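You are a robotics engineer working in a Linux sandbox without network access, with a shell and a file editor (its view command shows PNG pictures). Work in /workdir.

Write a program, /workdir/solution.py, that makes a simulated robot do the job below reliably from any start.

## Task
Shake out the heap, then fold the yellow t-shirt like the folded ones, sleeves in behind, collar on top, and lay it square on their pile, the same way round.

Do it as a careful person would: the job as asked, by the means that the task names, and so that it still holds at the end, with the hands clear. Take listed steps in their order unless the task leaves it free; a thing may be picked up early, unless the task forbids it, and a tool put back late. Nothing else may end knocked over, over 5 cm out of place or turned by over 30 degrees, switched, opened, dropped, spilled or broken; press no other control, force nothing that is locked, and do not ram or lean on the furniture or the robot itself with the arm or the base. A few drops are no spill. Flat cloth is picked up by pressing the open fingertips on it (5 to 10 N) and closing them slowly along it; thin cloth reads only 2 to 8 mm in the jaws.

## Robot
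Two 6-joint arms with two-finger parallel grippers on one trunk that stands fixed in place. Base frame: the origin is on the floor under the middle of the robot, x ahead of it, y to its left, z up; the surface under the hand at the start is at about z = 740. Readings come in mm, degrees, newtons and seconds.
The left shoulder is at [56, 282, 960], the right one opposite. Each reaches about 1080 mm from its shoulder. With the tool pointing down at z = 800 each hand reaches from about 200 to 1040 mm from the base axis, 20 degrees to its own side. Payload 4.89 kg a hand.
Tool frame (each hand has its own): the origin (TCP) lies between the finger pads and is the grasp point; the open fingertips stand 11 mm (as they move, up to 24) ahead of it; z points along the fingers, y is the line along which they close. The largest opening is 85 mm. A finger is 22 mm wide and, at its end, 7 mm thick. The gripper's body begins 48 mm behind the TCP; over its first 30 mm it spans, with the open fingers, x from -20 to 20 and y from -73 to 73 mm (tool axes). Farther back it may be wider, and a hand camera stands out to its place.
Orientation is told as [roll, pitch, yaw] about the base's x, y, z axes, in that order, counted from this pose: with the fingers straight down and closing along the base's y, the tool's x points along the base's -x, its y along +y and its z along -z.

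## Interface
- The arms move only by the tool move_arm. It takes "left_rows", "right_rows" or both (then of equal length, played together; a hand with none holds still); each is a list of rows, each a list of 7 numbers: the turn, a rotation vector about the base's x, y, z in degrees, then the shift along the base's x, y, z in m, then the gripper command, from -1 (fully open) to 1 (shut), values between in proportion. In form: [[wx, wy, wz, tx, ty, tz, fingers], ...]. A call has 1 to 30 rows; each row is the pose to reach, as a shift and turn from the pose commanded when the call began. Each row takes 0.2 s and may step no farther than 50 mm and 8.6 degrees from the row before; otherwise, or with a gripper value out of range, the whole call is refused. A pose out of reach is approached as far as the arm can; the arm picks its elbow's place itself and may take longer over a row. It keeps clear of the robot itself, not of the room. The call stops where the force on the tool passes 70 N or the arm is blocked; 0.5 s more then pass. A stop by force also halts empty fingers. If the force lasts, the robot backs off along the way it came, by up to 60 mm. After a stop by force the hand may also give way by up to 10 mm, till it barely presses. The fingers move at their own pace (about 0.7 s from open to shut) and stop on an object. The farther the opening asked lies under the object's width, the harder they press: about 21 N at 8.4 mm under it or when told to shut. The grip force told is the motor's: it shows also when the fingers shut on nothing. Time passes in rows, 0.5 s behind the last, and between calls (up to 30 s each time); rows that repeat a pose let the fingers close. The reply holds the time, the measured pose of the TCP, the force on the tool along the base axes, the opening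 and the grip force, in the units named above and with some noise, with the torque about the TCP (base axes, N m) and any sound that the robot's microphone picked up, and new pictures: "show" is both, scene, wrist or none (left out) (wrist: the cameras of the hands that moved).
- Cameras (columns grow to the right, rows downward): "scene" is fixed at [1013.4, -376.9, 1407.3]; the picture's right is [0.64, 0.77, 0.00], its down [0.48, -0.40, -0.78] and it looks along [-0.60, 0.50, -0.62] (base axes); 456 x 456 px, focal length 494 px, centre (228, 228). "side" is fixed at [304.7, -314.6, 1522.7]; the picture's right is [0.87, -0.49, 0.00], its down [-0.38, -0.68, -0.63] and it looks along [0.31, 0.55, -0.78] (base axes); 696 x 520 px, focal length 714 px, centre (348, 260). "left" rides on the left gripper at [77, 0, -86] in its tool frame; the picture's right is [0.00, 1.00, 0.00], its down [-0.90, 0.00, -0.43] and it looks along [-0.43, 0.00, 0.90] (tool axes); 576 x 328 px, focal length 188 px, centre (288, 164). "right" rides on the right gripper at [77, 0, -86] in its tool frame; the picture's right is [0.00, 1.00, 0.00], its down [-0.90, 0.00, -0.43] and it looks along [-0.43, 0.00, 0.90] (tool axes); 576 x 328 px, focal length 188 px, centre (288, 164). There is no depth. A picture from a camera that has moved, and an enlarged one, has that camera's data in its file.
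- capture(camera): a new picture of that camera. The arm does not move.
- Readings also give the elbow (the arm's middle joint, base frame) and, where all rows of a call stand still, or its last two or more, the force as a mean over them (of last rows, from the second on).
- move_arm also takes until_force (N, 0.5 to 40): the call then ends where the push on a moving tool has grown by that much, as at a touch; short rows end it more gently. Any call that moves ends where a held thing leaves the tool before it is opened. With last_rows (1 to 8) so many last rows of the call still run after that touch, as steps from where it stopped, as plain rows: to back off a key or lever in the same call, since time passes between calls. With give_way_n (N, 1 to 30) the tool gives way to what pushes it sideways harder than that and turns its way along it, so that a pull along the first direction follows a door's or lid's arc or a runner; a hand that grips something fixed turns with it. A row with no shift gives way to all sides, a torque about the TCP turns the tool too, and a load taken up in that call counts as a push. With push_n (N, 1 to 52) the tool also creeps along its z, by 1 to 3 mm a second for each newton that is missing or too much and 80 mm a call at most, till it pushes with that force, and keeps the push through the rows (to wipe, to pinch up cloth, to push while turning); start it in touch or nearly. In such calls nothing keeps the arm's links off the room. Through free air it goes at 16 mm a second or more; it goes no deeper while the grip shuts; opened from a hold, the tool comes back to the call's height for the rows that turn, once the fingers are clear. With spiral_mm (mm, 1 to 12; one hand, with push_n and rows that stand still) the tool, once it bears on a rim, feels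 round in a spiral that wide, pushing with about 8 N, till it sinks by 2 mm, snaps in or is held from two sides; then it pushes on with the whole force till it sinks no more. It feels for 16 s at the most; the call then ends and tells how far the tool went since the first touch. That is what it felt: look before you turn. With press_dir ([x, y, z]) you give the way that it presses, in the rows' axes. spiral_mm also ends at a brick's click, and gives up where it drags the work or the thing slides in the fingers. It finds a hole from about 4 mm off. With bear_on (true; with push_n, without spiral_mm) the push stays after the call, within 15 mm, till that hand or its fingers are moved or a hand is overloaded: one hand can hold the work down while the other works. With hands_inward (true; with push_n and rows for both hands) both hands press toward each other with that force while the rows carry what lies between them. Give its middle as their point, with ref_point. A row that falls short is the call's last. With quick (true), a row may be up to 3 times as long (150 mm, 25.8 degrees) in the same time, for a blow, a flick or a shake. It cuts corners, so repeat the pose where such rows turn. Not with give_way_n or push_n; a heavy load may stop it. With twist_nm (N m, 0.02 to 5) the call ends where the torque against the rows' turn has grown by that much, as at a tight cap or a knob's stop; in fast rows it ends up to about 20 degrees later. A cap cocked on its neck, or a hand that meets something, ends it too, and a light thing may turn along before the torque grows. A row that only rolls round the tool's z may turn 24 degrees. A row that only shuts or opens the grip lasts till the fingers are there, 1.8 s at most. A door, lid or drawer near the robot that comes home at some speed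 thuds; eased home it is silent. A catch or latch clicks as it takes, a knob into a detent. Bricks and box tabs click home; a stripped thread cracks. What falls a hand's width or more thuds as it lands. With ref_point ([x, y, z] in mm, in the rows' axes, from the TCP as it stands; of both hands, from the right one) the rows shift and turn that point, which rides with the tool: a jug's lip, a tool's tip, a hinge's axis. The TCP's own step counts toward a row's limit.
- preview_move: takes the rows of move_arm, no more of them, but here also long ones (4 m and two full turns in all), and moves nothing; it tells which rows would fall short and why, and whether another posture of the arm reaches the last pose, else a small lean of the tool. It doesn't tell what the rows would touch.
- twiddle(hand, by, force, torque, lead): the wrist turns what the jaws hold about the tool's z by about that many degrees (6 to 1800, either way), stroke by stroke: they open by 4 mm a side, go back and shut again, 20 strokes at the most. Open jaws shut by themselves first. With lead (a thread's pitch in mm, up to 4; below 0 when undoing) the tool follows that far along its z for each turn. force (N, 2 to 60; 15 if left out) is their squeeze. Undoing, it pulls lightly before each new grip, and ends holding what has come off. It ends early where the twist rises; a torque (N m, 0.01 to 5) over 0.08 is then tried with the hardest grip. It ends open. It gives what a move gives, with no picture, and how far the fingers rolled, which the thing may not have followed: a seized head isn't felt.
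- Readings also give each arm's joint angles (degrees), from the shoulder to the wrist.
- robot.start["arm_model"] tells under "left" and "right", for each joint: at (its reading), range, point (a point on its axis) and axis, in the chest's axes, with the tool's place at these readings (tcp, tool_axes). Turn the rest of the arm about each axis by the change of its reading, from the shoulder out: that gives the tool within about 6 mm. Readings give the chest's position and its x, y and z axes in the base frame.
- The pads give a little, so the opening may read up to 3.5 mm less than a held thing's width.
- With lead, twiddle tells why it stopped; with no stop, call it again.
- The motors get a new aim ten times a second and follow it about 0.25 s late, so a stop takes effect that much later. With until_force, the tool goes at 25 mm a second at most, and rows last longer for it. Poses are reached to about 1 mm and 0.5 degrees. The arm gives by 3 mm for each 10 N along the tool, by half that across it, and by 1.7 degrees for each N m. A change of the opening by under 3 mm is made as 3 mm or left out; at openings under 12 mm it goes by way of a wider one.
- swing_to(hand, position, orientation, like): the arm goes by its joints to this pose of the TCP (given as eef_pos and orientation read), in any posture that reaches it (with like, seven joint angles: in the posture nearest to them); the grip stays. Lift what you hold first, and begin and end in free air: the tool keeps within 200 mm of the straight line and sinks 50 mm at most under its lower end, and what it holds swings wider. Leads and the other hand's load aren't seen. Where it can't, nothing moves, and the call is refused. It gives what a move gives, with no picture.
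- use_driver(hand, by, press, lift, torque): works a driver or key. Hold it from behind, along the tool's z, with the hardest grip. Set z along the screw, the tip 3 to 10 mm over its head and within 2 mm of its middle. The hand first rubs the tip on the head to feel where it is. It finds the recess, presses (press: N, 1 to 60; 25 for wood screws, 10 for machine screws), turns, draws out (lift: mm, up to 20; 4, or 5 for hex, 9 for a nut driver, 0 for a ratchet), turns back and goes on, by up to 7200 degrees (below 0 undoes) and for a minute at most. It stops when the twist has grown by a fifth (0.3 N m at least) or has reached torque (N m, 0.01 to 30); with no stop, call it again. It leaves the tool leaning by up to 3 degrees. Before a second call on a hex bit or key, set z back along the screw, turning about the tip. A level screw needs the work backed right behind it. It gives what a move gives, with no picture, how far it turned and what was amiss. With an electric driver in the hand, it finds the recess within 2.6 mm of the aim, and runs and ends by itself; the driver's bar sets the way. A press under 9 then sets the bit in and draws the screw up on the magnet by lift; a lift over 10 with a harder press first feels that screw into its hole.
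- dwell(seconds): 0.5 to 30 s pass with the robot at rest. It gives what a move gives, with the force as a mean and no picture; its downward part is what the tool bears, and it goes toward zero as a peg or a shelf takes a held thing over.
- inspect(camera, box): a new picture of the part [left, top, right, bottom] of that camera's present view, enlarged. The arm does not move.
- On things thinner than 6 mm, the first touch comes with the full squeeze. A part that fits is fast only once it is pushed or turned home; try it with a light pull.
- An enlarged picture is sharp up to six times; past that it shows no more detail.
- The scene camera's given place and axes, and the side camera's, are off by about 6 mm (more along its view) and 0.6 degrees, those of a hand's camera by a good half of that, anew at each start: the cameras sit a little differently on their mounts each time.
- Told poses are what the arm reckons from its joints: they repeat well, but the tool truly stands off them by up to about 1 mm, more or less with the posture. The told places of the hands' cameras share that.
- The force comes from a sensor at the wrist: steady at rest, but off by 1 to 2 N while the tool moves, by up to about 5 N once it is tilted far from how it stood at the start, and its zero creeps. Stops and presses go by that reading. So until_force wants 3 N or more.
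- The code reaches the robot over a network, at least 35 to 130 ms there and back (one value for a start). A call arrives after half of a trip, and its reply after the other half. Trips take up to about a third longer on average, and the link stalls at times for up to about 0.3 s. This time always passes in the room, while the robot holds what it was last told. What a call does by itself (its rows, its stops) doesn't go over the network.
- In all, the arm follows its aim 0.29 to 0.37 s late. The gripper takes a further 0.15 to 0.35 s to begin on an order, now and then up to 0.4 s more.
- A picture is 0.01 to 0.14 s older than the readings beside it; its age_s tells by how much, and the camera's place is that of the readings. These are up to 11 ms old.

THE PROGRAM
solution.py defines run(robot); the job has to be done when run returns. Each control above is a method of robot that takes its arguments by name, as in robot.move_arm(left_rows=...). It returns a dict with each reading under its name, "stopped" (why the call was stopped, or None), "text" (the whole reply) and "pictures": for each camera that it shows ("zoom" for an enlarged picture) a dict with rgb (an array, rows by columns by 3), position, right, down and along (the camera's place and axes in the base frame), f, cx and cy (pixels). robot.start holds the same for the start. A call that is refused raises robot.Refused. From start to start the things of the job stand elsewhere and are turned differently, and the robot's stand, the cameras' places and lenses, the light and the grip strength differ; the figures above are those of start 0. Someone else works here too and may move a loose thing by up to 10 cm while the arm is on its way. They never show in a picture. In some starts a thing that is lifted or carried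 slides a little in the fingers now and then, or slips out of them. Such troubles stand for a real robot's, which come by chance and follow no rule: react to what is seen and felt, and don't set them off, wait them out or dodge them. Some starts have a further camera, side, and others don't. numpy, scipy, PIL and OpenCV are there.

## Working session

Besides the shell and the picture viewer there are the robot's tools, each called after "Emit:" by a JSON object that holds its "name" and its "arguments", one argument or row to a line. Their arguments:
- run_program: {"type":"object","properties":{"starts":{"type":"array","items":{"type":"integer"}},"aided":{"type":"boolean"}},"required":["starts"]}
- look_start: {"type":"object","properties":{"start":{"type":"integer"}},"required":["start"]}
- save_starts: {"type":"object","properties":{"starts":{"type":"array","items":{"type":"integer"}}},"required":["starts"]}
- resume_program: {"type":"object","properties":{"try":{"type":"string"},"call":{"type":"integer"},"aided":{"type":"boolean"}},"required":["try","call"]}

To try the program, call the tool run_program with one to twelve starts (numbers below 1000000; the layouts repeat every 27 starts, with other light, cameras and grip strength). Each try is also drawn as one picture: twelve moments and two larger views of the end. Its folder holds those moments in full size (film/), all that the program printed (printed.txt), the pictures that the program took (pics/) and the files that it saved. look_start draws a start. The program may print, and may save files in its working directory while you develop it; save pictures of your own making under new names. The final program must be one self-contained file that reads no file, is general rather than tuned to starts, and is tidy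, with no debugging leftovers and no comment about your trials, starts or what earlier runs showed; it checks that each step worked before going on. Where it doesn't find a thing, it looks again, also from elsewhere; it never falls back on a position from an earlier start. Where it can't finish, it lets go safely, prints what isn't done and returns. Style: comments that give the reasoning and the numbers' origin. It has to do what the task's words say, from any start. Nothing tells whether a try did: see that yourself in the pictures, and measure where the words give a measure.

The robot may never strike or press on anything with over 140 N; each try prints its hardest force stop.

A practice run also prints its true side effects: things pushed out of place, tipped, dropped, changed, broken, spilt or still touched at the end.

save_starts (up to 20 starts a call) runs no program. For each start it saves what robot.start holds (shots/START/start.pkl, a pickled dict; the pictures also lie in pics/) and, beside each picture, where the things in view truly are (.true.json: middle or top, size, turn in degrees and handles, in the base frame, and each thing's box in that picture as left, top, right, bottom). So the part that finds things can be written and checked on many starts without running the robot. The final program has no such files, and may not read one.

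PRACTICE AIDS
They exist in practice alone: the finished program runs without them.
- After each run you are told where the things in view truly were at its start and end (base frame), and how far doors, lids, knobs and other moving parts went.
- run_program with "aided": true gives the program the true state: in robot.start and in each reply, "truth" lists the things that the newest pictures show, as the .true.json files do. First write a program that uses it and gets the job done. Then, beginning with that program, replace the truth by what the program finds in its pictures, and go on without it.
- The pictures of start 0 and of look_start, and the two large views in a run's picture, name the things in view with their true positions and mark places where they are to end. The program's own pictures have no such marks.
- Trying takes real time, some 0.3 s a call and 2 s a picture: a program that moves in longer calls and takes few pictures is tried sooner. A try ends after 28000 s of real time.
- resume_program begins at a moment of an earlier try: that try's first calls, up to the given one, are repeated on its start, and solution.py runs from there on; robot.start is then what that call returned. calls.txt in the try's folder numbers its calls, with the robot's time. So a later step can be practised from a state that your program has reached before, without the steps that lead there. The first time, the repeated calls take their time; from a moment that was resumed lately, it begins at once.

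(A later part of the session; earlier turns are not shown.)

Emit:
{"name": "run_program", "arguments": {
  "starts": [2747,41001,52002,63003,74004,85005,96006,107007,118008,129009,140010,151011]
}}

```text
start 2747: the program ran to its end; ended at 211 s after 96 calls; force stops 0; side effects: none; picture: runs/069_start2747/film.png
truly, at the start (base frame, mm): yellow t-shirt middle [625.0, 52.0, 742.0], its own corners (two of the hem, then the upper outer ends) [[576.0, -229.0, 742.0], [343.0, 10.0, 742.0], [531.0, 313.0, 743.0], [884.0, -48.0, 743.0]], the middle of its top edge [770.0, 194.0, 742.0], 100% lying open; folded green t-shirt middle [843.0, -354.0, 771.0], turned -42.0 degrees; folded blue t-shirt middle [856.0, -349.0, 750.0], turned -45.0 degrees
truly, at the end (base frame, mm): yellow t-shirt middle [830.0, -362.0, 795.0], its own corners (two of the hem, then the upper outer ends) [[851.0, -285.0, 784.0], [911.0, -345.0, 786.0], [842.0, -293.0, 802.0], [900.0, -352.0, 790.0]], the middle of its top edge [919.0, -271.0, 775.0], 29% lying open; folded green t-shirt middle [836.0, -357.0, 771.0], turned -43.0 degrees; folded blue t-shirt middle [848.0, -350.0, 750.0], turned -44.0 degrees
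Measured: the shirt lies within 12 mm of the edges of the pile, 19 mm of its size and 2 degrees of its direction, and sticks out by 7 mm
Done: the shirt lies folded on the pile.

start 41001: the program ran to its end; ended at 212 s after 95 calls; force stops 0; side effects: none; picture: runs/069_start41001/film.png
truly, at the start (base frame, mm): yellow t-shirt middle [658.0, -86.0, 742.0], its own corners (two of the hem, then the upper outer ends) [[608.0, -367.0, 742.0], [376.0, -129.0, 742.0], [564.0, 174.0, 743.0], [916.0, -187.0, 743.0]], the middle of its top edge [803.0, 55.0, 742.0], 100% lying open; folded green t-shirt middle [856.0, -486.0, 771.0], turned -36.0 degrees; folded blue t-shirt middle [865.0, -477.0, 750.0], turned -38.0 degrees
truly, at the end (base frame, mm): yellow t-shirt middle [857.0, -487.0, 795.0], its own corners (two of the hem, then the upper outer ends) [[865.0, -383.0, 790.0], [928.0, -451.0, 793.0], [864.0, -426.0, 805.0], [914.0, -470.0, 791.0]], the middle of its top edge [943.0, -403.0, 783.0], 29% lying open; folded green t-shirt middle [857.0, -475.0, 771.0], turned -38.0 degrees; folded blue t-shirt middle [865.0, -467.0, 750.0], turned -38.0 degrees
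Measured: the shirt lies within 12 mm of the edges of the pile, 14 mm of its size and 0 degrees of its direction, and sticks out by 2 mm
Done: the shirt lies folded on the pile.

start 52002: the program ran to its end; ended at 208 s after 95 calls; force stops 0; side effects: none; picture: runs/069_start52002/film.png
truly, at the start (base frame, mm): yellow t-shirt middle [579.0, -50.0, 742.0], its own corners (two of the hem, then the upper outer ends) [[529.0, -331.0, 742.0], [297.0, -92.0, 742.0], [486.0, 211.0, 743.0], [837.0, -151.0, 743.0]], the middle of its top edge [725.0, 91.0, 742.0], 100% lying open; folded green t-shirt middle [763.0, -405.0, 771.0], turned -34.0 degrees; folded blue t-shirt middle [772.0, -395.0, 750.0], turned -37.0 degrees
truly, at the end (base frame, mm): yellow t-shirt middle [758.0, -407.0, 795.0], its own corners (two of the hem, then the upper outer ends) [[757.0, -320.0, 786.0], [830.0, -369.0, 789.0], [757.0, -334.0, 800.0], [823.0, -385.0, 798.0]], the middle of its top edge [825.0, -303.0, 772.0], 29% lying open; folded green t-shirt middle [762.0, -404.0, 771.0], turned -36.0 degrees; folded blue t-shirt middle [770.0, -393.0, 750.0], turned -36.0 degrees
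Measured: the shirt lies within 11 mm of the edges of the pile, 13 mm of its size and 3 degrees of its direction, and sticks out by 3 mm
Done: the shirt lies folded on the pile.

start 63003: the program ran to its end; ended at 213 s after 96 calls; force stops 0; side effects: none; picture: runs/069_start63003/film.png
truly, at the start (base frame, mm): yellow t-shirt middle [671.0, -33.0, 742.0], its own corners (two of the hem, then the upper outer ends) [[621.0, -314.0, 742.0], [389.0, -75.0, 742.0], [578.0, 228.0, 743.0], [929.0, -135.0, 743.0]], the middle of its top edge [817.0, 108.0, 742.0], 100% lying open; folded green t-shirt middle [882.0, -359.0, 771.0], turned -59.0 degrees; folded blue t-shirt middle [896.0, -362.0, 750.0], turned -61.0 degrees
truly, at the end (base frame, mm): yellow t-shirt middle [870.0, -361.0, 795.0], its own corners (two of the hem, then the upper outer ends) [[925.0, -308.0, 785.0], [940.0, -343.0, 793.0], [879.0, -299.0, 806.0], [927.0, -378.0, 800.0]], the middle of its top edge [978.0, -300.0, 781.0], 28% lying open; folded green t-shirt middle [876.0, -358.0, 771.0], turned -60.0 degrees; folded blue t-shirt middle [889.0, -360.0, 750.0], turned -61.0 degrees
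Measured: the shirt lies within 10 mm of the edges of the pile, 9 mm of its size and 2 degrees of its direction, and sticks out by 4 mm
Done: the shirt lies folded on the pile.

start 74004: the program ran to its end; ended at 216 s after 95 calls; force stops 0; side effects: none; picture: runs/069_start74004/film.png
truly, at the start (base frame, mm): yellow t-shirt middle [612.0, -58.0, 742.0], its own corners (two of the hem, then the upper outer ends) [[575.0, -341.0, 742.0], [332.0, -113.0, 742.0], [507.0, 199.0, 743.0], [875.0, -147.0, 743.0]], the middle of its top edge [751.0, 90.0, 742.0], 100% lying open; folded green t-shirt middle [807.0, -431.0, 771.0], turned -22.0 degrees; folded blue t-shirt middle [818.0, -425.0, 750.0], turned -24.0 degrees
truly, at the end (base frame, mm): yellow t-shirt middle [815.0, -429.0, 796.0], its own corners (two of the hem, then the upper outer ends) [[812.0, -349.0, 786.0], [880.0, -377.0, 790.0], [796.0, -359.0, 800.0], [858.0, -409.0, 792.0]], the middle of its top edge [865.0, -315.0, 777.0], 29% lying open; folded green t-shirt middle [809.0, -419.0, 771.0], turned -22.0 degrees; folded blue t-shirt middle [818.0, -410.0, 750.0], turned -24.0 degrees
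Measured: the shirt lies within 9 mm of the edges of the pile, 6 mm of its size and 1 degrees of its direction, and sticks out by 2 mm
Done: the shirt lies folded on the pile.

start 85005: the program ran to its end; ended at 215 s after 97 calls; force stops 0; side effects: none; picture: runs/069_start85005/film.png
truly, at the start (base frame, mm): yellow t-shirt middle [622.0, -125.0, 742.0], its own corners (two of the hem, then the upper outer ends) [[556.0, -403.0, 742.0], [338.0, -152.0, 742.0], [543.0, 140.0, 743.0], [873.0, -241.0, 742.0]], the middle of its top edge [775.0, 7.0, 742.0], 100% lying open; folded green t-shirt middle [850.0, -467.0, 771.0], turned -51.0 degrees
truly, at the end (base frame, mm): yellow t-shirt middle [844.0, -475.0, 794.0], its own corners (two of the hem, then the upper outer ends) [[890.0, -383.0, 787.0], [927.0, -453.0, 786.0], [857.0, -413.0, 801.0], [906.0, -483.0, 797.0]], the middle of its top edge [940.0, -398.0, 777.0], 28% lying open; folded green t-shirt middle [845.0, -469.0, 771.0], turned -52.0 degrees; folded blue t-shirt middle [860.0, -472.0, 750.0], turned -53.0 degrees
Measured: the shirt lies within 12 mm of the edges of the pile, 8 mm of its size and 1 degrees of its direction, and sticks out by 1 mm
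Done: the shirt lies folded on the pile.

start 96006: the program ran to its end; ended at 193 s after 88 calls; force stops 0; side effects: none; picture: runs/069_start96006/film.png
truly, at the start (base frame, mm): yellow t-shirt middle [550.0, -62.0, 742.0], its own corners (two of the hem, then the upper outer ends) [[510.0, -345.0, 742.0], [270.0, -114.0, 742.0], [447.0, 195.0, 743.0], [812.0, -154.0, 743.0]], the middle of its top edge [690.0, 84.0, 742.0], 100% lying open; folded green t-shirt middle [767.0, -416.0, 771.0], turned -52.0 degrees; folded blue t-shirt middle [784.0, -421.0, 750.0], turned -54.0 degrees
truly, at the end (base frame, mm): yellow t-shirt middle [764.0, -421.0, 795.0], its own corners (two of the hem, then the upper outer ends) [[803.0, -352.0, 789.0], [834.0, -400.0, 785.0], [779.0, -354.0, 808.0], [814.0, -438.0, 794.0]], the middle of its top edge [862.0, -346.0, 777.0], 28% lying open; folded green t-shirt middle [767.0, -416.0, 771.0], turned -52.0 degrees; folded blue t-shirt middle [784.0, -421.0, 750.0], turned -54.0 degrees
Measured: the shirt lies within 8 mm of the edges of the pile, 5 mm of its size and 0 degrees of its direction, and sticks out by 1 mm
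Done: the shirt lies folded on the pile.

start 107007: the program ran to its end; ended at 211 s after 95 calls; force stops 0; side effects: none; picture: runs/069_start107007/film.png
truly, at the start (base frame, mm): yellow t-shirt middle [656.0, -30.0, 742.0], its own corners (two of the hem, then the upper outer ends) [[606.0, -311.0, 742.0], [374.0, -73.0, 742.0], [562.0, 230.0, 743.0], [914.0, -131.0, 743.0]], the middle of its top edge [801.0, 111.0, 742.0], 100% lying open; folded green t-shirt middle [893.0, -380.0, 771.0], turned -38.0 degrees; folded blue t-shirt middle [904.0, -371.0, 750.0], turned -40.0 degrees
truly, at the end (base frame, mm): yellow t-shirt middle [887.0, -385.0, 794.0], its own corners (two of the hem, then the upper outer ends) [[912.0, -293.0, 786.0], [965.0, -348.0, 785.0], [879.0, -322.0, 797.0], [958.0, -374.0, 793.0]], the middle of its top edge [968.0, -288.0, 780.0], 28% lying open; folded green t-shirt middle [892.0, -377.0, 771.0], turned -40.0 degrees; folded blue t-shirt middle [901.0, -369.0, 750.0], turned -40.0 degrees
Measured: the shirt lies within 9 mm of the edges of the pile, 10 mm of its size and 1 degrees of its direction, and sticks out by 2 mm
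Done: the shirt lies folded on the pile.

start 118008: the program ran to its end; ended at 212 s after 95 calls; force stops 0; side effects: none; picture: runs/069_start118008/film.png
truly, at the start (base frame, mm): yellow t-shirt middle [620.0, -117.0, 742.0], its own corners (two of the hem, then the upper outer ends) [[561.0, -396.0, 742.0], [336.0, -150.0, 742.0], [535.0, 146.0, 743.0], [874.0, -227.0, 743.0]], the middle of its top edge [770.0, 19.0, 742.0], 100% lying open
truly, at the end (base frame, mm): yellow t-shirt middle [880.0, -502.0, 796.0], its own corners (two of the hem, then the upper outer ends) [[899.0, -413.0, 786.0], [942.0, -459.0, 792.0], [865.0, -430.0, 810.0], [935.0, -489.0, 798.0]], the middle of its top edge [954.0, -405.0, 781.0], 27% lying open; folded green t-shirt middle [880.0, -494.0, 771.0], turned -37.0 degrees; folded blue t-shirt middle [888.0, -484.0, 750.0], turned -38.0 degrees
Measured: the shirt lies within 8 mm of the edges of the pile, 7 mm of its size and 1 degrees of its direction, and sticks out by 2 mm
Done: the shirt lies folded on the pile.

start 129009: the program ran to its end; ended at 206 s after 95 calls; force stops 0; side effects: none; picture: runs/069_start129009/film.png
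truly, at the start (base frame, mm): yellow t-shirt middle [643.0, 23.0, 742.0], its own corners (two of the hem, then the upper outer ends) [[591.0, -257.0, 742.0], [361.0, -16.0, 742.0], [552.0, 285.0, 743.0], [900.0, -80.0, 743.0]], the middle of its top edge [790.0, 163.0, 742.0], 100% lying open; folded green t-shirt middle [796.0, -370.0, 771.0], turned -42.0 degrees; folded blue t-shirt middle [809.0, -365.0, 750.0], turned -44.0 degrees
truly, at the end (base frame, mm): yellow t-shirt middle [789.0, -376.0, 797.0], its own corners (two of the hem, then the upper outer ends) [[796.0, -306.0, 786.0], [861.0, -343.0, 788.0], [801.0, -305.0, 793.0], [858.0, -368.0, 792.0]], the middle of its top edge [885.0, -297.0, 774.0], 28% lying open; folded green t-shirt middle [789.0, -372.0, 771.0], turned -44.0 degrees; folded blue t-shirt middle [802.0, -366.0, 750.0], turned -44.0 degrees
Measured: the shirt lies within 17 mm of the edges of the pile, 12 mm of its size and 2 degrees of its direction, and sticks out by 3 mm
Done: the shirt lies folded on the pile.

start 140010: the program ran to its end; ended at 215 s after 95 calls; force stops 0; side effects: none; picture: runs/069_start140010/film.png
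truly, at the start (base frame, mm): yellow t-shirt middle [658.0, -86.0, 742.0], its own corners (two of the hem, then the upper outer ends) [[608.0, -367.0, 742.0], [376.0, -129.0, 742.0], [564.0, 174.0, 743.0], [916.0, -187.0, 743.0]], the middle of its top edge [803.0, 55.0, 742.0], 100% lying open; folded green t-shirt middle [856.0, -486.0, 771.0], turned -36.0 degrees; folded blue t-shirt middle [865.0, -477.0, 750.0], turned -38.0 degrees
truly, at the end (base frame, mm): yellow t-shirt middle [854.0, -485.0, 796.0], its own corners (two of the hem, then the upper outer ends) [[885.0, -418.0, 791.0], [917.0, -442.0, 795.0], [835.0, -420.0, 807.0], [919.0, -492.0, 796.0]], the middle of its top edge [926.0, -390.0, 783.0], 27% lying open; folded green t-shirt middle [857.0, -474.0, 771.0], turned -38.0 degrees; folded blue t-shirt middle [865.0, -464.0, 750.0], turned -38.0 degrees
Measured: the shirt lies within 6 mm of the edges of the pile, 5 mm of its size and 1 degrees of its direction, and sticks out by 2 mm
Done: the shirt lies folded on the pile.

start 151011: the program ran to its end; ended at 214 s after 95 calls; force stops 0; side effects: none; picture: runs/069_start151011/film.png
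truly, at the start (base frame, mm): yellow t-shirt middle [579.0, -50.0, 742.0], its own corners (two of the hem, then the upper outer ends) [[529.0, -331.0, 742.0], [297.0, -92.0, 742.0], [486.0, 211.0, 743.0], [837.0, -151.0, 743.0]], the middle of its top edge [725.0, 91.0, 742.0], 100% lying open; folded green t-shirt middle [763.0, -405.0, 771.0], turned -34.0 degrees; folded blue t-shirt middle [772.0, -395.0, 750.0], turned -37.0 degrees
truly, at the end (base frame, mm): yellow t-shirt middle [759.0, -406.0, 794.0], its own corners (two of the hem, then the upper outer ends) [[769.0, -317.0, 786.0], [827.0, -364.0, 785.0], [752.0, -339.0, 802.0], [824.0, -391.0, 794.0]], the middle of its top edge [830.0, -302.0, 773.0], 29% lying open; folded green t-shirt middle [761.0, -400.0, 771.0], turned -36.0 degrees; folded blue t-shirt middle [769.0, -390.0, 750.0], turned -36.0 degrees
Measured: the shirt lies within 10 mm of the edges of the pile, 9 mm of its size and 1 degrees of its direction, and sticks out by 2 mm
Done: the shirt lies folded on the pile.
```

```bash
cd /workdir; cmp solution.py dev/final_068.py && echo same; python3 dev/tv.py 300 home 6 runs/069_*; python3 dev/ev.py runs/069_*
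```

```text
same
107007   233   173   176   -94    96  -116  -116   123   190   239   171   192    91
118008   234   165   175   -90    97  -114  -112   122   187   235   170   190    91
129009   235   172   173   -90   103  -110  -109   130   193   240   167   195    87
140010   230   172   169   -91    97  -115  -114   118   188   233   172   190    90
151011   234   173   175   -93    96  -116  -114   122   189   238   169   192    91
2747     237   170   175   -95    99  -122  -120   126   194   248   169   190    88
41001    226   178   180   -97   107  -117  -116   121   203   238   171   207    86
52002    235   178   178  -100    93  -117  -115   125   193   242   172   197    90
63003    231   176   182   -96    92  -115  -113   122   188   237   170   191    91
74004    234   174   176   -91   104  -112  -110   122   195   234   169   202    90
85005    232   177   177   -93    98  -112  -110   125   191   237   174   193    91
96006    234   175   177   -89    99  -112  -112   121   188   233   176   191    93
           bL   bw0   bw1  umin  umax  vmin  fold  vmax     W     L    w0    w1  fill
mean     233   174   176   -93    98  -115  -113   123   192   238   171   194    90
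sd       2.8   3.6   3.1   3.1   4.2   3.2   3.0   2.9   4.4   4.0   2.3   5.1   2.0
```

View /workdir/dev/o.png

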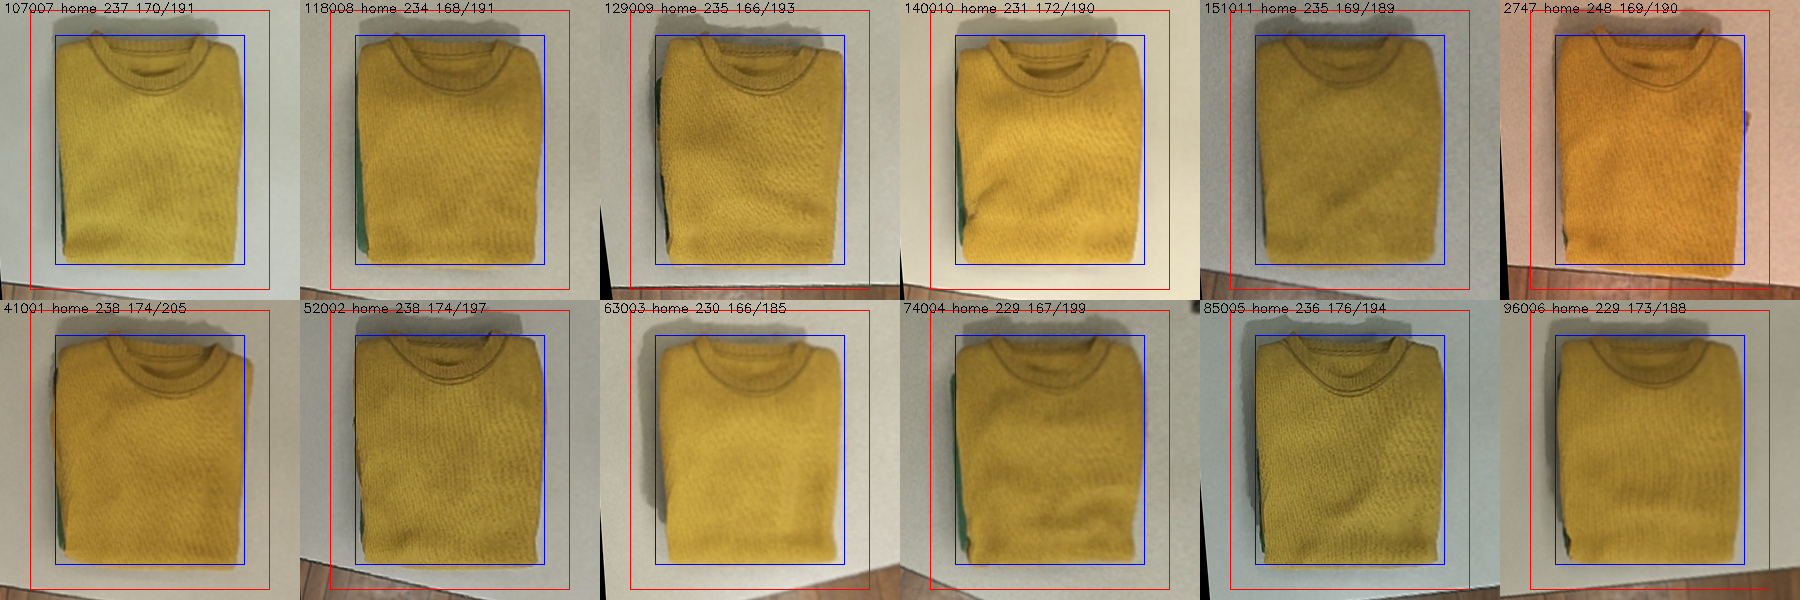

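Emit:
{"name": "run_program", "arguments": {
  "starts": [270001,297002,324004,351005,378007,405008,432010,459011,486013]
}}

```text
start 270001: the program ran to its end; ended at 213 s after 95 calls; force stops 0; side effects: none; picture: runs/070_start270001/film.png
truly, at the start (base frame, mm): yellow t-shirt middle [613.0, 6.0, 742.0], its own corners (two of the hem, then the upper outer ends) [[553.0, -274.0, 742.0], [329.0, -27.0, 742.0], [528.0, 269.0, 743.0], [866.0, -105.0, 742.0]], the middle of its top edge [763.0, 142.0, 742.0], 100% lying open; folded green t-shirt middle [789.0, -350.0, 771.0], turned -32.0 degrees; folded blue t-shirt middle [798.0, -340.0, 750.0], turned -35.0 degrees
truly, at the end (base frame, mm): yellow t-shirt middle [781.0, -355.0, 794.0], its own corners (two of the hem, then the upper outer ends) [[796.0, -257.0, 786.0], [872.0, -303.0, 786.0], [762.0, -297.0, 808.0], [839.0, -344.0, 797.0]], the middle of its top edge [846.0, -250.0, 782.0], 28% lying open; folded green t-shirt middle [786.0, -348.0, 771.0], turned -34.0 degrees; folded blue t-shirt middle [794.0, -338.0, 750.0], turned -34.0 degrees
Measured: the shirt lies within 11 mm of the edges of the pile, 10 mm of its size and 2 degrees of its direction, and sticks out by 1 mm
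Done: the shirt lies folded on the pile.

start 297002: the program ran to its end; ended at 209 s after 95 calls; force stops 0; side effects: none; picture: runs/070_start297002/film.png
truly, at the start (base frame, mm): yellow t-shirt middle [574.0, -29.0, 742.0], its own corners (two of the hem, then the upper outer ends) [[562.0, -314.0, 742.0], [300.0, -109.0, 742.0], [446.0, 217.0, 743.0], [843.0, -94.0, 743.0]], the middle of its top edge [699.0, 131.0, 742.0], 100% lying open; folded green t-shirt middle [793.0, -417.0, 771.0], turned -30.0 degrees; folded blue t-shirt middle [801.0, -407.0, 750.0], turned -33.0 degrees
truly, at the end (base frame, mm): yellow t-shirt middle [794.0, -413.0, 795.0], its own corners (two of the hem, then the upper outer ends) [[807.0, -345.0, 783.0], [859.0, -368.0, 786.0], [790.0, -343.0, 807.0], [864.0, -383.0, 796.0]], the middle of its top edge [870.0, -316.0, 773.0], 28% lying open; folded green t-shirt middle [792.0, -408.0, 771.0], turned -33.0 degrees; folded blue t-shirt middle [799.0, -398.0, 750.0], turned -33.0 degrees
Measured: the shirt lies within 13 mm of the edges of the pile, 10 mm of its size and 1 degrees of its direction, and sticks out by 2 mm
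Done: the shirt lies folded on the pile.

start 324004: the program ran to its end; ended at 209 s after 95 calls; force stops 0; side effects: none; picture: runs/070_start324004/film.png
truly, at the start (base frame, mm): yellow t-shirt middle [645.0, -82.0, 742.0], its own corners (two of the hem, then the upper outer ends) [[601.0, -364.0, 742.0], [364.0, -130.0, 742.0], [545.0, 177.0, 743.0], [905.0, -177.0, 742.0]], the middle of its top edge [787.0, 63.0, 742.0], 100% lying open; folded green t-shirt middle [807.0, -447.0, 771.0], turned -44.0 degrees; folded blue t-shirt middle [820.0, -445.0, 750.0], turned -46.0 degrees
truly, at the end (base frame, mm): yellow t-shirt middle [804.0, -452.0, 796.0], its own corners (two of the hem, then the upper outer ends) [[830.0, -370.0, 787.0], [883.0, -431.0, 785.0], [815.0, -385.0, 799.0], [866.0, -443.0, 797.0]], the middle of its top edge [897.0, -374.0, 773.0], 28% lying open; folded green t-shirt middle [803.0, -447.0, 771.0], turned -46.0 degrees; folded blue t-shirt middle [815.0, -444.0, 750.0], turned -46.0 degrees
Measured: the shirt lies within 12 mm of the edges of the pile, 6 mm of its size and 3 degrees of its direction, and sticks out by 3 mm
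Done: the shirt lies folded on the pile.

start 351005: the program ran to its end; ended at 211 s after 95 calls; force stops 0; side effects: none; picture: runs/070_start351005/film.png
truly, at the start (base frame, mm): yellow t-shirt middle [631.0, 20.0, 742.0], its own corners (two of the hem, then the upper outer ends) [[607.0, -264.0, 742.0], [354.0, -48.0, 742.0], [513.0, 271.0, 743.0], [897.0, -57.0, 743.0]], the middle of its top edge [762.0, 174.0, 742.0], 100% lying open; folded green t-shirt middle [876.0, -352.0, 771.0], turned -45.0 degrees; folded blue t-shirt middle [890.0, -350.0, 750.0], turned -47.0 degrees
truly, at the end (base frame, mm): yellow t-shirt middle [868.0, -358.0, 794.0], its own corners (two of the hem, then the upper outer ends) [[895.0, -259.0, 785.0], [946.0, -323.0, 786.0], [869.0, -293.0, 807.0], [934.0, -367.0, 791.0]], the middle of its top edge [960.0, -276.0, 777.0], 28% lying open; folded green t-shirt middle [870.0, -353.0, 771.0], turned -47.0 degrees; folded blue t-shirt middle [882.0, -351.0, 750.0], turned -47.0 degrees
Measured: the shirt lies within 10 mm of the edges of the pile, 5 mm of its size and 0 degrees of its direction, and sticks out by 2 mm
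Done: the shirt lies folded on the pile.

start 378007: the program ran to its end; ended at 184 s after 87 calls; force stops 0; side effects: none; picture: runs/070_start378007/film.png
truly, at the start (base frame, mm): yellow t-shirt middle [627.0, -6.0, 742.0], its own corners (two of the hem, then the upper outer ends) [[588.0, -289.0, 742.0], [347.0, -59.0, 742.0], [524.0, 251.0, 743.0], [889.0, -98.0, 743.0]], the middle of its top edge [767.0, 140.0, 742.0], 100% lying open; folded green t-shirt middle [777.0, -338.0, 771.0], turned -44.0 degrees; folded blue t-shirt middle [791.0, -336.0, 750.0], turned -47.0 degrees
truly, at the end (base frame, mm): yellow t-shirt middle [773.0, -342.0, 794.0], its own corners (two of the hem, then the upper outer ends) [[803.0, -248.0, 788.0], [860.0, -314.0, 786.0], [770.0, -272.0, 799.0], [841.0, -350.0, 797.0]], the middle of its top edge [855.0, -249.0, 778.0], 28% lying open; folded green t-shirt middle [777.0, -338.0, 771.0], turned -44.0 degrees; folded blue t-shirt middle [791.0, -336.0, 750.0], turned -47.0 degrees
Measured: the shirt lies within 11 mm of the edges of the pile, 10 mm of its size and 1 degrees of its direction, and sticks out by 2 mm
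Done: the shirt lies folded on the pile.

start 405008: the program ran to its end; ended at 212 s after 97 calls; force stops 0; side effects: none; picture: runs/070_start405008/film.png
truly, at the start (base frame, mm): yellow t-shirt middle [653.0, -30.0, 742.0], its own corners (two of the hem, then the upper outer ends) [[606.0, -312.0, 742.0], [371.0, -75.0, 742.0], [556.0, 229.0, 743.0], [912.0, -129.0, 743.0]], the middle of its top edge [797.0, 112.0, 742.0], 100% lying open; folded green t-shirt middle [898.0, -391.0, 771.0], turned -49.0 degrees; folded blue t-shirt middle [914.0, -393.0, 750.0], turned -52.0 degrees
truly, at the end (base frame, mm): yellow t-shirt middle [889.0, -399.0, 796.0], its own corners (two of the hem, then the upper outer ends) [[937.0, -323.0, 784.0], [968.0, -380.0, 786.0], [913.0, -336.0, 804.0], [944.0, -418.0, 794.0]], the middle of its top edge [987.0, -323.0, 780.0], 28% lying open; folded green t-shirt middle [892.0, -392.0, 771.0], turned -51.0 degrees; folded blue t-shirt middle [907.0, -393.0, 750.0], turned -51.0 degrees
Measured: the shirt lies within 10 mm of the edges of the pile, 7 mm of its size and 3 degrees of its direction, and sticks out by 5 mm
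Done: the shirt lies folded on the pile.

start 432010: the program ran to its end; ended at 209 s after 95 calls; force stops 0; side effects: none; picture: runs/070_start432010/film.png
truly, at the start (base frame, mm): yellow t-shirt middle [611.0, 7.0, 742.0], its own corners (two of the hem, then the upper outer ends) [[583.0, -277.0, 742.0], [333.0, -57.0, 742.0], [497.0, 260.0, 743.0], [876.0, -73.0, 743.0]], the middle of its top edge [745.0, 160.0, 742.0], 100% lying open; folded green t-shirt middle [831.0, -405.0, 771.0], turned -33.0 degrees
truly, at the end (base frame, mm): yellow t-shirt middle [828.0, -407.0, 795.0], its own corners (two of the hem, then the upper outer ends) [[848.0, -323.0, 790.0], [884.0, -371.0, 797.0], [818.0, -343.0, 806.0], [896.0, -403.0, 796.0]], the middle of its top edge [896.0, -305.0, 777.0], 27% lying open; folded green t-shirt middle [829.0, -402.0, 771.0], turned -35.0 degrees; folded blue t-shirt middle [837.0, -392.0, 750.0], turned -35.0 degrees
Measured: the shirt lies within 7 mm of the edges of the pile, 5 mm of its size and 0 degrees of its direction, and sticks out by 2 mm
Done: the shirt lies folded on the pile.

start 459011: the program ran to its end; ended at 192 s after 87 calls; force stops 0; side effects: none; picture: runs/070_start459011/film.png
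truly, at the start (base frame, mm): yellow t-shirt middle [615.0, -19.0, 742.0], its own corners (two of the hem, then the upper outer ends) [[574.0, -301.0, 742.0], [334.0, -70.0, 742.0], [512.0, 239.0, 743.0], [876.0, -111.0, 743.0]], the middle of its top edge [755.0, 127.0, 742.0], 100% lying open; folded green t-shirt middle [797.0, -353.0, 771.0], turned -42.0 degrees; folded blue t-shirt middle [810.0, -348.0, 750.0], turned -45.0 degrees
truly, at the end (base frame, mm): yellow t-shirt middle [793.0, -352.0, 796.0], its own corners (two of the hem, then the upper outer ends) [[807.0, -264.0, 785.0], [865.0, -315.0, 794.0], [794.0, -288.0, 811.0], [857.0, -349.0, 800.0]], the middle of its top edge [872.0, -261.0, 777.0], 28% lying open; folded green t-shirt middle [797.0, -353.0, 771.0], turned -42.0 degrees; folded blue t-shirt middle [810.0, -348.0, 750.0], turned -45.0 degrees
Measured: the shirt lies within 10 mm of the edges of the pile, 5 mm of its size and 2 degrees of its direction, and sticks out by 2 mm
Done: the shirt lies folded on the pile.

start 486013: the program ran to its end; ended at 218 s after 97 calls; force stops 0; side effects: none; picture: runs/070_start486013/film.png
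truly, at the start (base frame, mm): yellow t-shirt middle [623.0, 27.0, 742.0], its own corners (two of the hem, then the upper outer ends) [[599.0, -258.0, 742.0], [346.0, -42.0, 742.0], [505.0, 277.0, 743.0], [889.0, -50.0, 743.0]], the middle of its top edge [754.0, 181.0, 742.0], 100% lying open; folded green t-shirt middle [837.0, -404.0, 771.0], turned -48.0 degrees; folded blue t-shirt middle [852.0, -406.0, 750.0], turned -51.0 degrees
truly, at the end (base frame, mm): yellow t-shirt middle [824.0, -406.0, 796.0], its own corners (two of the hem, then the upper outer ends) [[865.0, -332.0, 790.0], [891.0, -384.0, 796.0], [818.0, -337.0, 804.0], [883.0, -422.0, 798.0]], the middle of its top edge [912.0, -320.0, 775.0], 27% lying open; folded green t-shirt middle [828.0, -405.0, 771.0], turned -50.0 degrees; folded blue t-shirt middle [842.0, -406.0, 750.0], turned -51.0 degrees
Measured: the shirt lies within 9 mm of the edges of the pile, 5 mm of its size and 2 degrees of its direction, and sticks out by 2 mm
Done: the shirt lies folded on the pile.
```

Emit:
{"name": "run_program", "arguments": {
  "starts": [513014,540016,567017,594019,621022,648023,675025,702026]
}}

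```text
start 513014: the program ran to its end; ended at 215 s after 95 calls; force stops 0; side effects: none; picture: runs/071_start513014/film.png
truly, at the start (base frame, mm): yellow t-shirt middle [605.0, -57.0, 742.0], its own corners (two of the hem, then the upper outer ends) [[586.0, -342.0, 742.0], [329.0, -130.0, 742.0], [484.0, 192.0, 743.0], [873.0, -130.0, 743.0]], the middle of its top edge [734.0, 99.0, 742.0], 100% lying open; folded green t-shirt middle [798.0, -428.0, 771.0], turned -25.0 degrees; folded blue t-shirt middle [808.0, -420.0, 750.0], turned -28.0 degrees
truly, at the end (base frame, mm): yellow t-shirt middle [803.0, -421.0, 795.0], its own corners (two of the hem, then the upper outer ends) [[808.0, -322.0, 785.0], [872.0, -362.0, 786.0], [781.0, -366.0, 803.0], [862.0, -417.0, 801.0]], the middle of its top edge [864.0, -318.0, 781.0], 28% lying open; folded green t-shirt middle [801.0, -416.0, 771.0], turned -27.0 degrees; folded blue t-shirt middle [811.0, -408.0, 750.0], turned -27.0 degrees
Measured: the shirt lies within 14 mm of the edges of the pile, 7 mm of its size and 1 degrees of its direction, and sticks out by 2 mm
Done: the shirt lies folded on the pile.

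start 540016: the program ran to its end; ended at 217 s after 95 calls; force stops 0; side effects: none; picture: runs/071_start540016/film.png
truly, at the start (base frame, mm): yellow t-shirt middle [650.0, -88.0, 742.0], its own corners (two of the hem, then the upper outer ends) [[585.0, -366.0, 742.0], [366.0, -115.0, 742.0], [570.0, 178.0, 743.0], [902.0, -202.0, 743.0]], the middle of its top edge [802.0, 46.0, 742.0], 100% lying open
truly, at the end (base frame, mm): yellow t-shirt middle [870.0, -492.0, 797.0], its own corners (two of the hem, then the upper outer ends) [[913.0, -424.0, 783.0], [951.0, -461.0, 785.0], [869.0, -416.0, 808.0], [930.0, -508.0, 800.0]], the middle of its top edge [956.0, -408.0, 783.0], 26% lying open; folded green t-shirt middle [877.0, -487.0, 771.0], turned -48.0 degrees; folded blue t-shirt middle [890.0, -486.0, 750.0], turned -48.0 degrees
Measured: the shirt lies within 6 mm of the edges of the pile, 8 mm of its size and 1 degrees of its direction, and sticks out by 2 mm
Done: the shirt lies folded on the pile.

start 567017: the program ran to its end; ended at 208 s after 95 calls; force stops 0; side effects: none; picture: runs/071_start567017/film.png
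truly, at the start (base frame, mm): yellow t-shirt middle [659.0, -41.0, 742.0], its own corners (two of the hem, then the upper outer ends) [[607.0, -322.0, 742.0], [377.0, -81.0, 742.0], [567.0, 220.0, 743.0], [917.0, -144.0, 743.0]], the middle of its top edge [806.0, 99.0, 742.0], 100% lying open; folded green t-shirt middle [844.0, -445.0, 771.0], turned -44.0 degrees; folded blue t-shirt middle [857.0, -443.0, 750.0], turned -47.0 degrees
truly, at the end (base frame, mm): yellow t-shirt middle [833.0, -456.0, 795.0], its own corners (two of the hem, then the upper outer ends) [[868.0, -379.0, 786.0], [903.0, -427.0, 784.0], [839.0, -388.0, 806.0], [888.0, -466.0, 792.0]], the middle of its top edge [924.0, -364.0, 781.0], 27% lying open; folded green t-shirt middle [841.0, -445.0, 771.0], turned -46.0 degrees; folded blue t-shirt middle [853.0, -442.0, 750.0], turned -46.0 degrees
Measured: the shirt lies within 9 mm of the edges of the pile, 16 mm of its size and 1 degrees of its direction, and sticks out by 2 mm
Done: the shirt lies folded on the pile.

start 594019: the program ran to its end; ended at 207 s after 95 calls; force stops 0; side effects: none; picture: runs/071_start594019/film.png
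truly, at the start (base frame, mm): yellow t-shirt middle [608.0, 2.0, 742.0], its own corners (two of the hem, then the upper outer ends) [[530.0, -273.0, 742.0], [323.0, -12.0, 742.0], [541.0, 271.0, 743.0], [855.0, -124.0, 743.0]], the middle of its top edge [767.0, 128.0, 742.0], 100% lying open; folded green t-shirt middle [786.0, -419.0, 771.0], turned -56.0 degrees; folded blue t-shirt middle [801.0, -423.0, 750.0], turned -59.0 degrees
truly, at the end (base frame, mm): yellow t-shirt middle [772.0, -429.0, 796.0], its own corners (two of the hem, then the upper outer ends) [[815.0, -359.0, 786.0], [847.0, -406.0, 793.0], [790.0, -364.0, 805.0], [827.0, -442.0, 792.0]], the middle of its top edge [889.0, -373.0, 776.0], 28% lying open; folded green t-shirt middle [779.0, -420.0, 771.0], turned -58.0 degrees; folded blue t-shirt middle [794.0, -423.0, 750.0], turned -58.0 degrees
Measured: the shirt lies within 13 mm of the edges of the pile, 17 mm of its size and 1 degrees of its direction, and sticks out by 3 mm
Done: the shirt lies folded on the pile.

start 621022: the program ran to its end; ended at 191 s after 89 calls; force stops 0; side effects: none; picture: runs/071_start621022/film.png
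truly, at the start (base frame, mm): yellow t-shirt middle [641.0, 28.0, 742.0], its own corners (two of the hem, then the upper outer ends) [[613.0, -256.0, 742.0], [363.0, -36.0, 742.0], [527.0, 281.0, 743.0], [907.0, -52.0, 743.0]], the middle of its top edge [775.0, 180.0, 742.0], 100% lying open; folded green t-shirt middle [823.0, -303.0, 771.0], turned -44.0 degrees; folded blue t-shirt middle [836.0, -300.0, 750.0], turned -47.0 degrees
truly, at the end (base frame, mm): yellow t-shirt middle [818.0, -313.0, 797.0], its own corners (two of the hem, then the upper outer ends) [[859.0, -240.0, 784.0], [886.0, -284.0, 796.0], [809.0, -246.0, 811.0], [874.0, -324.0, 805.0]], the middle of its top edge [910.0, -232.0, 783.0], 27% lying open; folded green t-shirt middle [823.0, -303.0, 771.0], turned -44.0 degrees; folded blue t-shirt middle [836.0, -300.0, 750.0], turned -47.0 degrees
Measured: the shirt lies within 12 mm of the edges of the pile, 10 mm of its size and 1 degrees of its direction, and sticks out by 2 mm
Done: the shirt lies folded on the pile.

start 648023: the program ran to its end; ended at 218 s after 95 calls; force stops 0; side effects: none; picture: runs/071_start648023/film.png
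truly, at the start (base frame, mm): yellow t-shirt middle [635.0, -120.0, 742.0], its own corners (two of the hem, then the upper outer ends) [[574.0, -399.0, 742.0], [351.0, -151.0, 742.0], [551.0, 144.0, 743.0], [889.0, -230.0, 743.0]], the middle of its top edge [785.0, 16.0, 742.0], 100% lying open; folded green t-shirt middle [877.0, -498.0, 771.0], turned -33.0 degrees
truly, at the end (base frame, mm): yellow t-shirt middle [884.0, -499.0, 797.0], its own corners (two of the hem, then the upper outer ends) [[917.0, -419.0, 800.0], [955.0, -451.0, 789.0], [883.0, -444.0, 798.0], [932.0, -501.0, 790.0]], the middle of its top edge [948.0, -405.0, 783.0], 27% lying open; folded green t-shirt middle [882.0, -482.0, 771.0], turned -34.0 degrees; folded blue t-shirt middle [890.0, -472.0, 750.0], turned -35.0 degrees
Measured: the shirt lies within 11 mm of the edges of the pile, 0 mm of its size and 4 degrees of its direction, and sticks out by 2 mm
Done: the shirt lies folded on the pile.

start 675025: the program ran to its end; ended at 218 s after 96 calls; force stops 0; side effects: none; picture: runs/071_start675025/film.png
truly, at the start (base frame, mm): yellow t-shirt middle [622.0, -55.0, 742.0], its own corners (two of the hem, then the upper outer ends) [[586.0, -338.0, 742.0], [342.0, -111.0, 742.0], [516.0, 201.0, 743.0], [885.0, -143.0, 743.0]], the middle of its top edge [760.0, 93.0, 742.0], 100% lying open; folded green t-shirt middle [855.0, -397.0, 771.0], turned -68.0 degrees; folded blue t-shirt middle [863.0, -398.0, 750.0], turned -70.0 degrees
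truly, at the end (base frame, mm): yellow t-shirt middle [846.0, -401.0, 795.0], its own corners (two of the hem, then the upper outer ends) [[908.0, -337.0, 786.0], [935.0, -412.0, 786.0], [853.0, -350.0, 803.0], [903.0, -434.0, 801.0]], the middle of its top edge [959.0, -351.0, 777.0], 28% lying open; folded green t-shirt middle [849.0, -396.0, 771.0], turned -69.0 degrees; folded blue t-shirt middle [857.0, -396.0, 750.0], turned -69.0 degrees
Measured: the shirt lies within 9 mm of the edges of the pile, 6 mm of its size and 1 degrees of its direction, and sticks out by 2 mm
Done: the shirt lies folded on the pile.

start 702026: the program ran to its end; ended at 183 s after 87 calls; force stops 0; side effects: none; picture: runs/071_start702026/film.png
truly, at the start (base frame, mm): yellow t-shirt middle [588.0, 11.0, 742.0], its own corners (two of the hem, then the upper outer ends) [[549.0, -272.0, 742.0], [307.0, -43.0, 742.0], [484.0, 268.0, 743.0], [850.0, -80.0, 743.0]], the middle of its top edge [727.0, 158.0, 742.0], 100% lying open; folded green t-shirt middle [786.0, -349.0, 771.0], turned -42.0 degrees; folded blue t-shirt middle [799.0, -344.0, 750.0], turned -44.0 degrees
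truly, at the end (base frame, mm): yellow t-shirt middle [786.0, -346.0, 795.0], its own corners (two of the hem, then the upper outer ends) [[808.0, -274.0, 786.0], [861.0, -320.0, 794.0], [794.0, -270.0, 794.0], [854.0, -328.0, 799.0]], the middle of its top edge [859.0, -252.0, 768.0], 29% lying open; folded green t-shirt middle [786.0, -349.0, 771.0], turned -42.0 degrees; folded blue t-shirt middle [799.0, -344.0, 750.0], turned -44.0 degrees
Measured: the shirt lies within 13 mm of the edges of the pile, 9 mm of its size and 0 degrees of its direction, and sticks out by 1 mm
Done: the shirt lies folded on the pile.
```

```bash
cd /workdir; cmp solution.py dev/final_068.py && echo same; python3 dev/tv.py 280 home 6 runs/070_* runs/071_*; python3 dev/ev.py runs/070_* runs/071_* | tail -3; cat runs/069_*/printed.txt runs/07[01]_*/printed.txt | grep -vE '^(Measured|Done)' | sort | uniq -c; grep -nE 'truth|\bopen\(|imwrite|start [0-9]|trial|debug' solution.py
```

```text
same
           bL   bw0   bw1  umin  umax  vmin  fold  vmax     W     L    w0    w1  fill
mean     232   174   175   -91    97  -114  -112   122   188   236   171   191    90
sd       2.1   2.6   2.8   4.3   4.7   3.5   3.4   3.3   3.5   4.1   3.0   5.3   1.2
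```

View /workdir/dev/o.png

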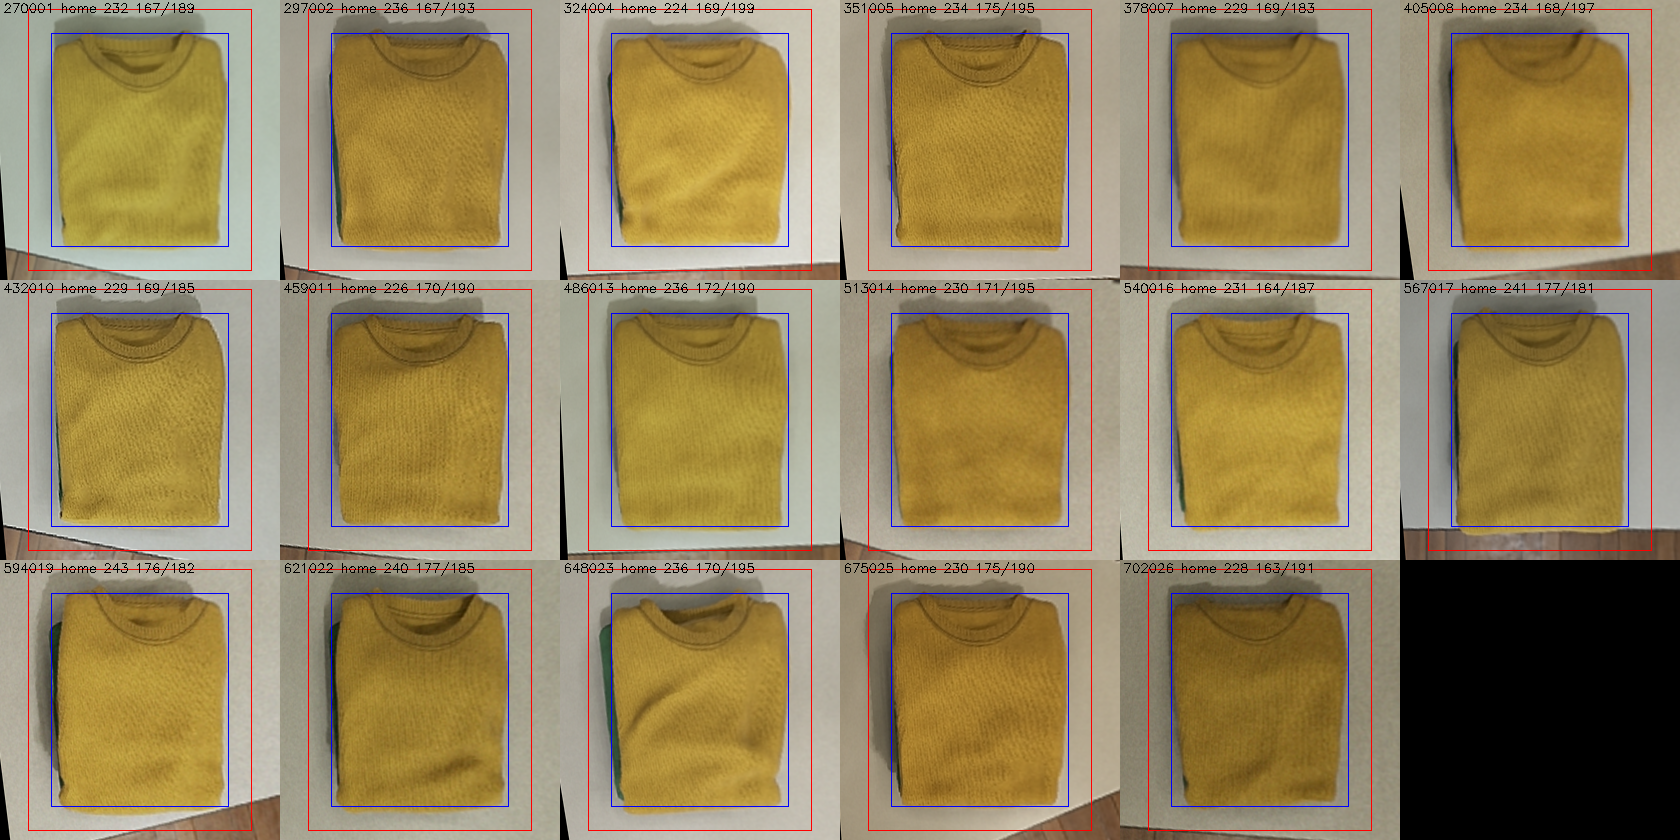

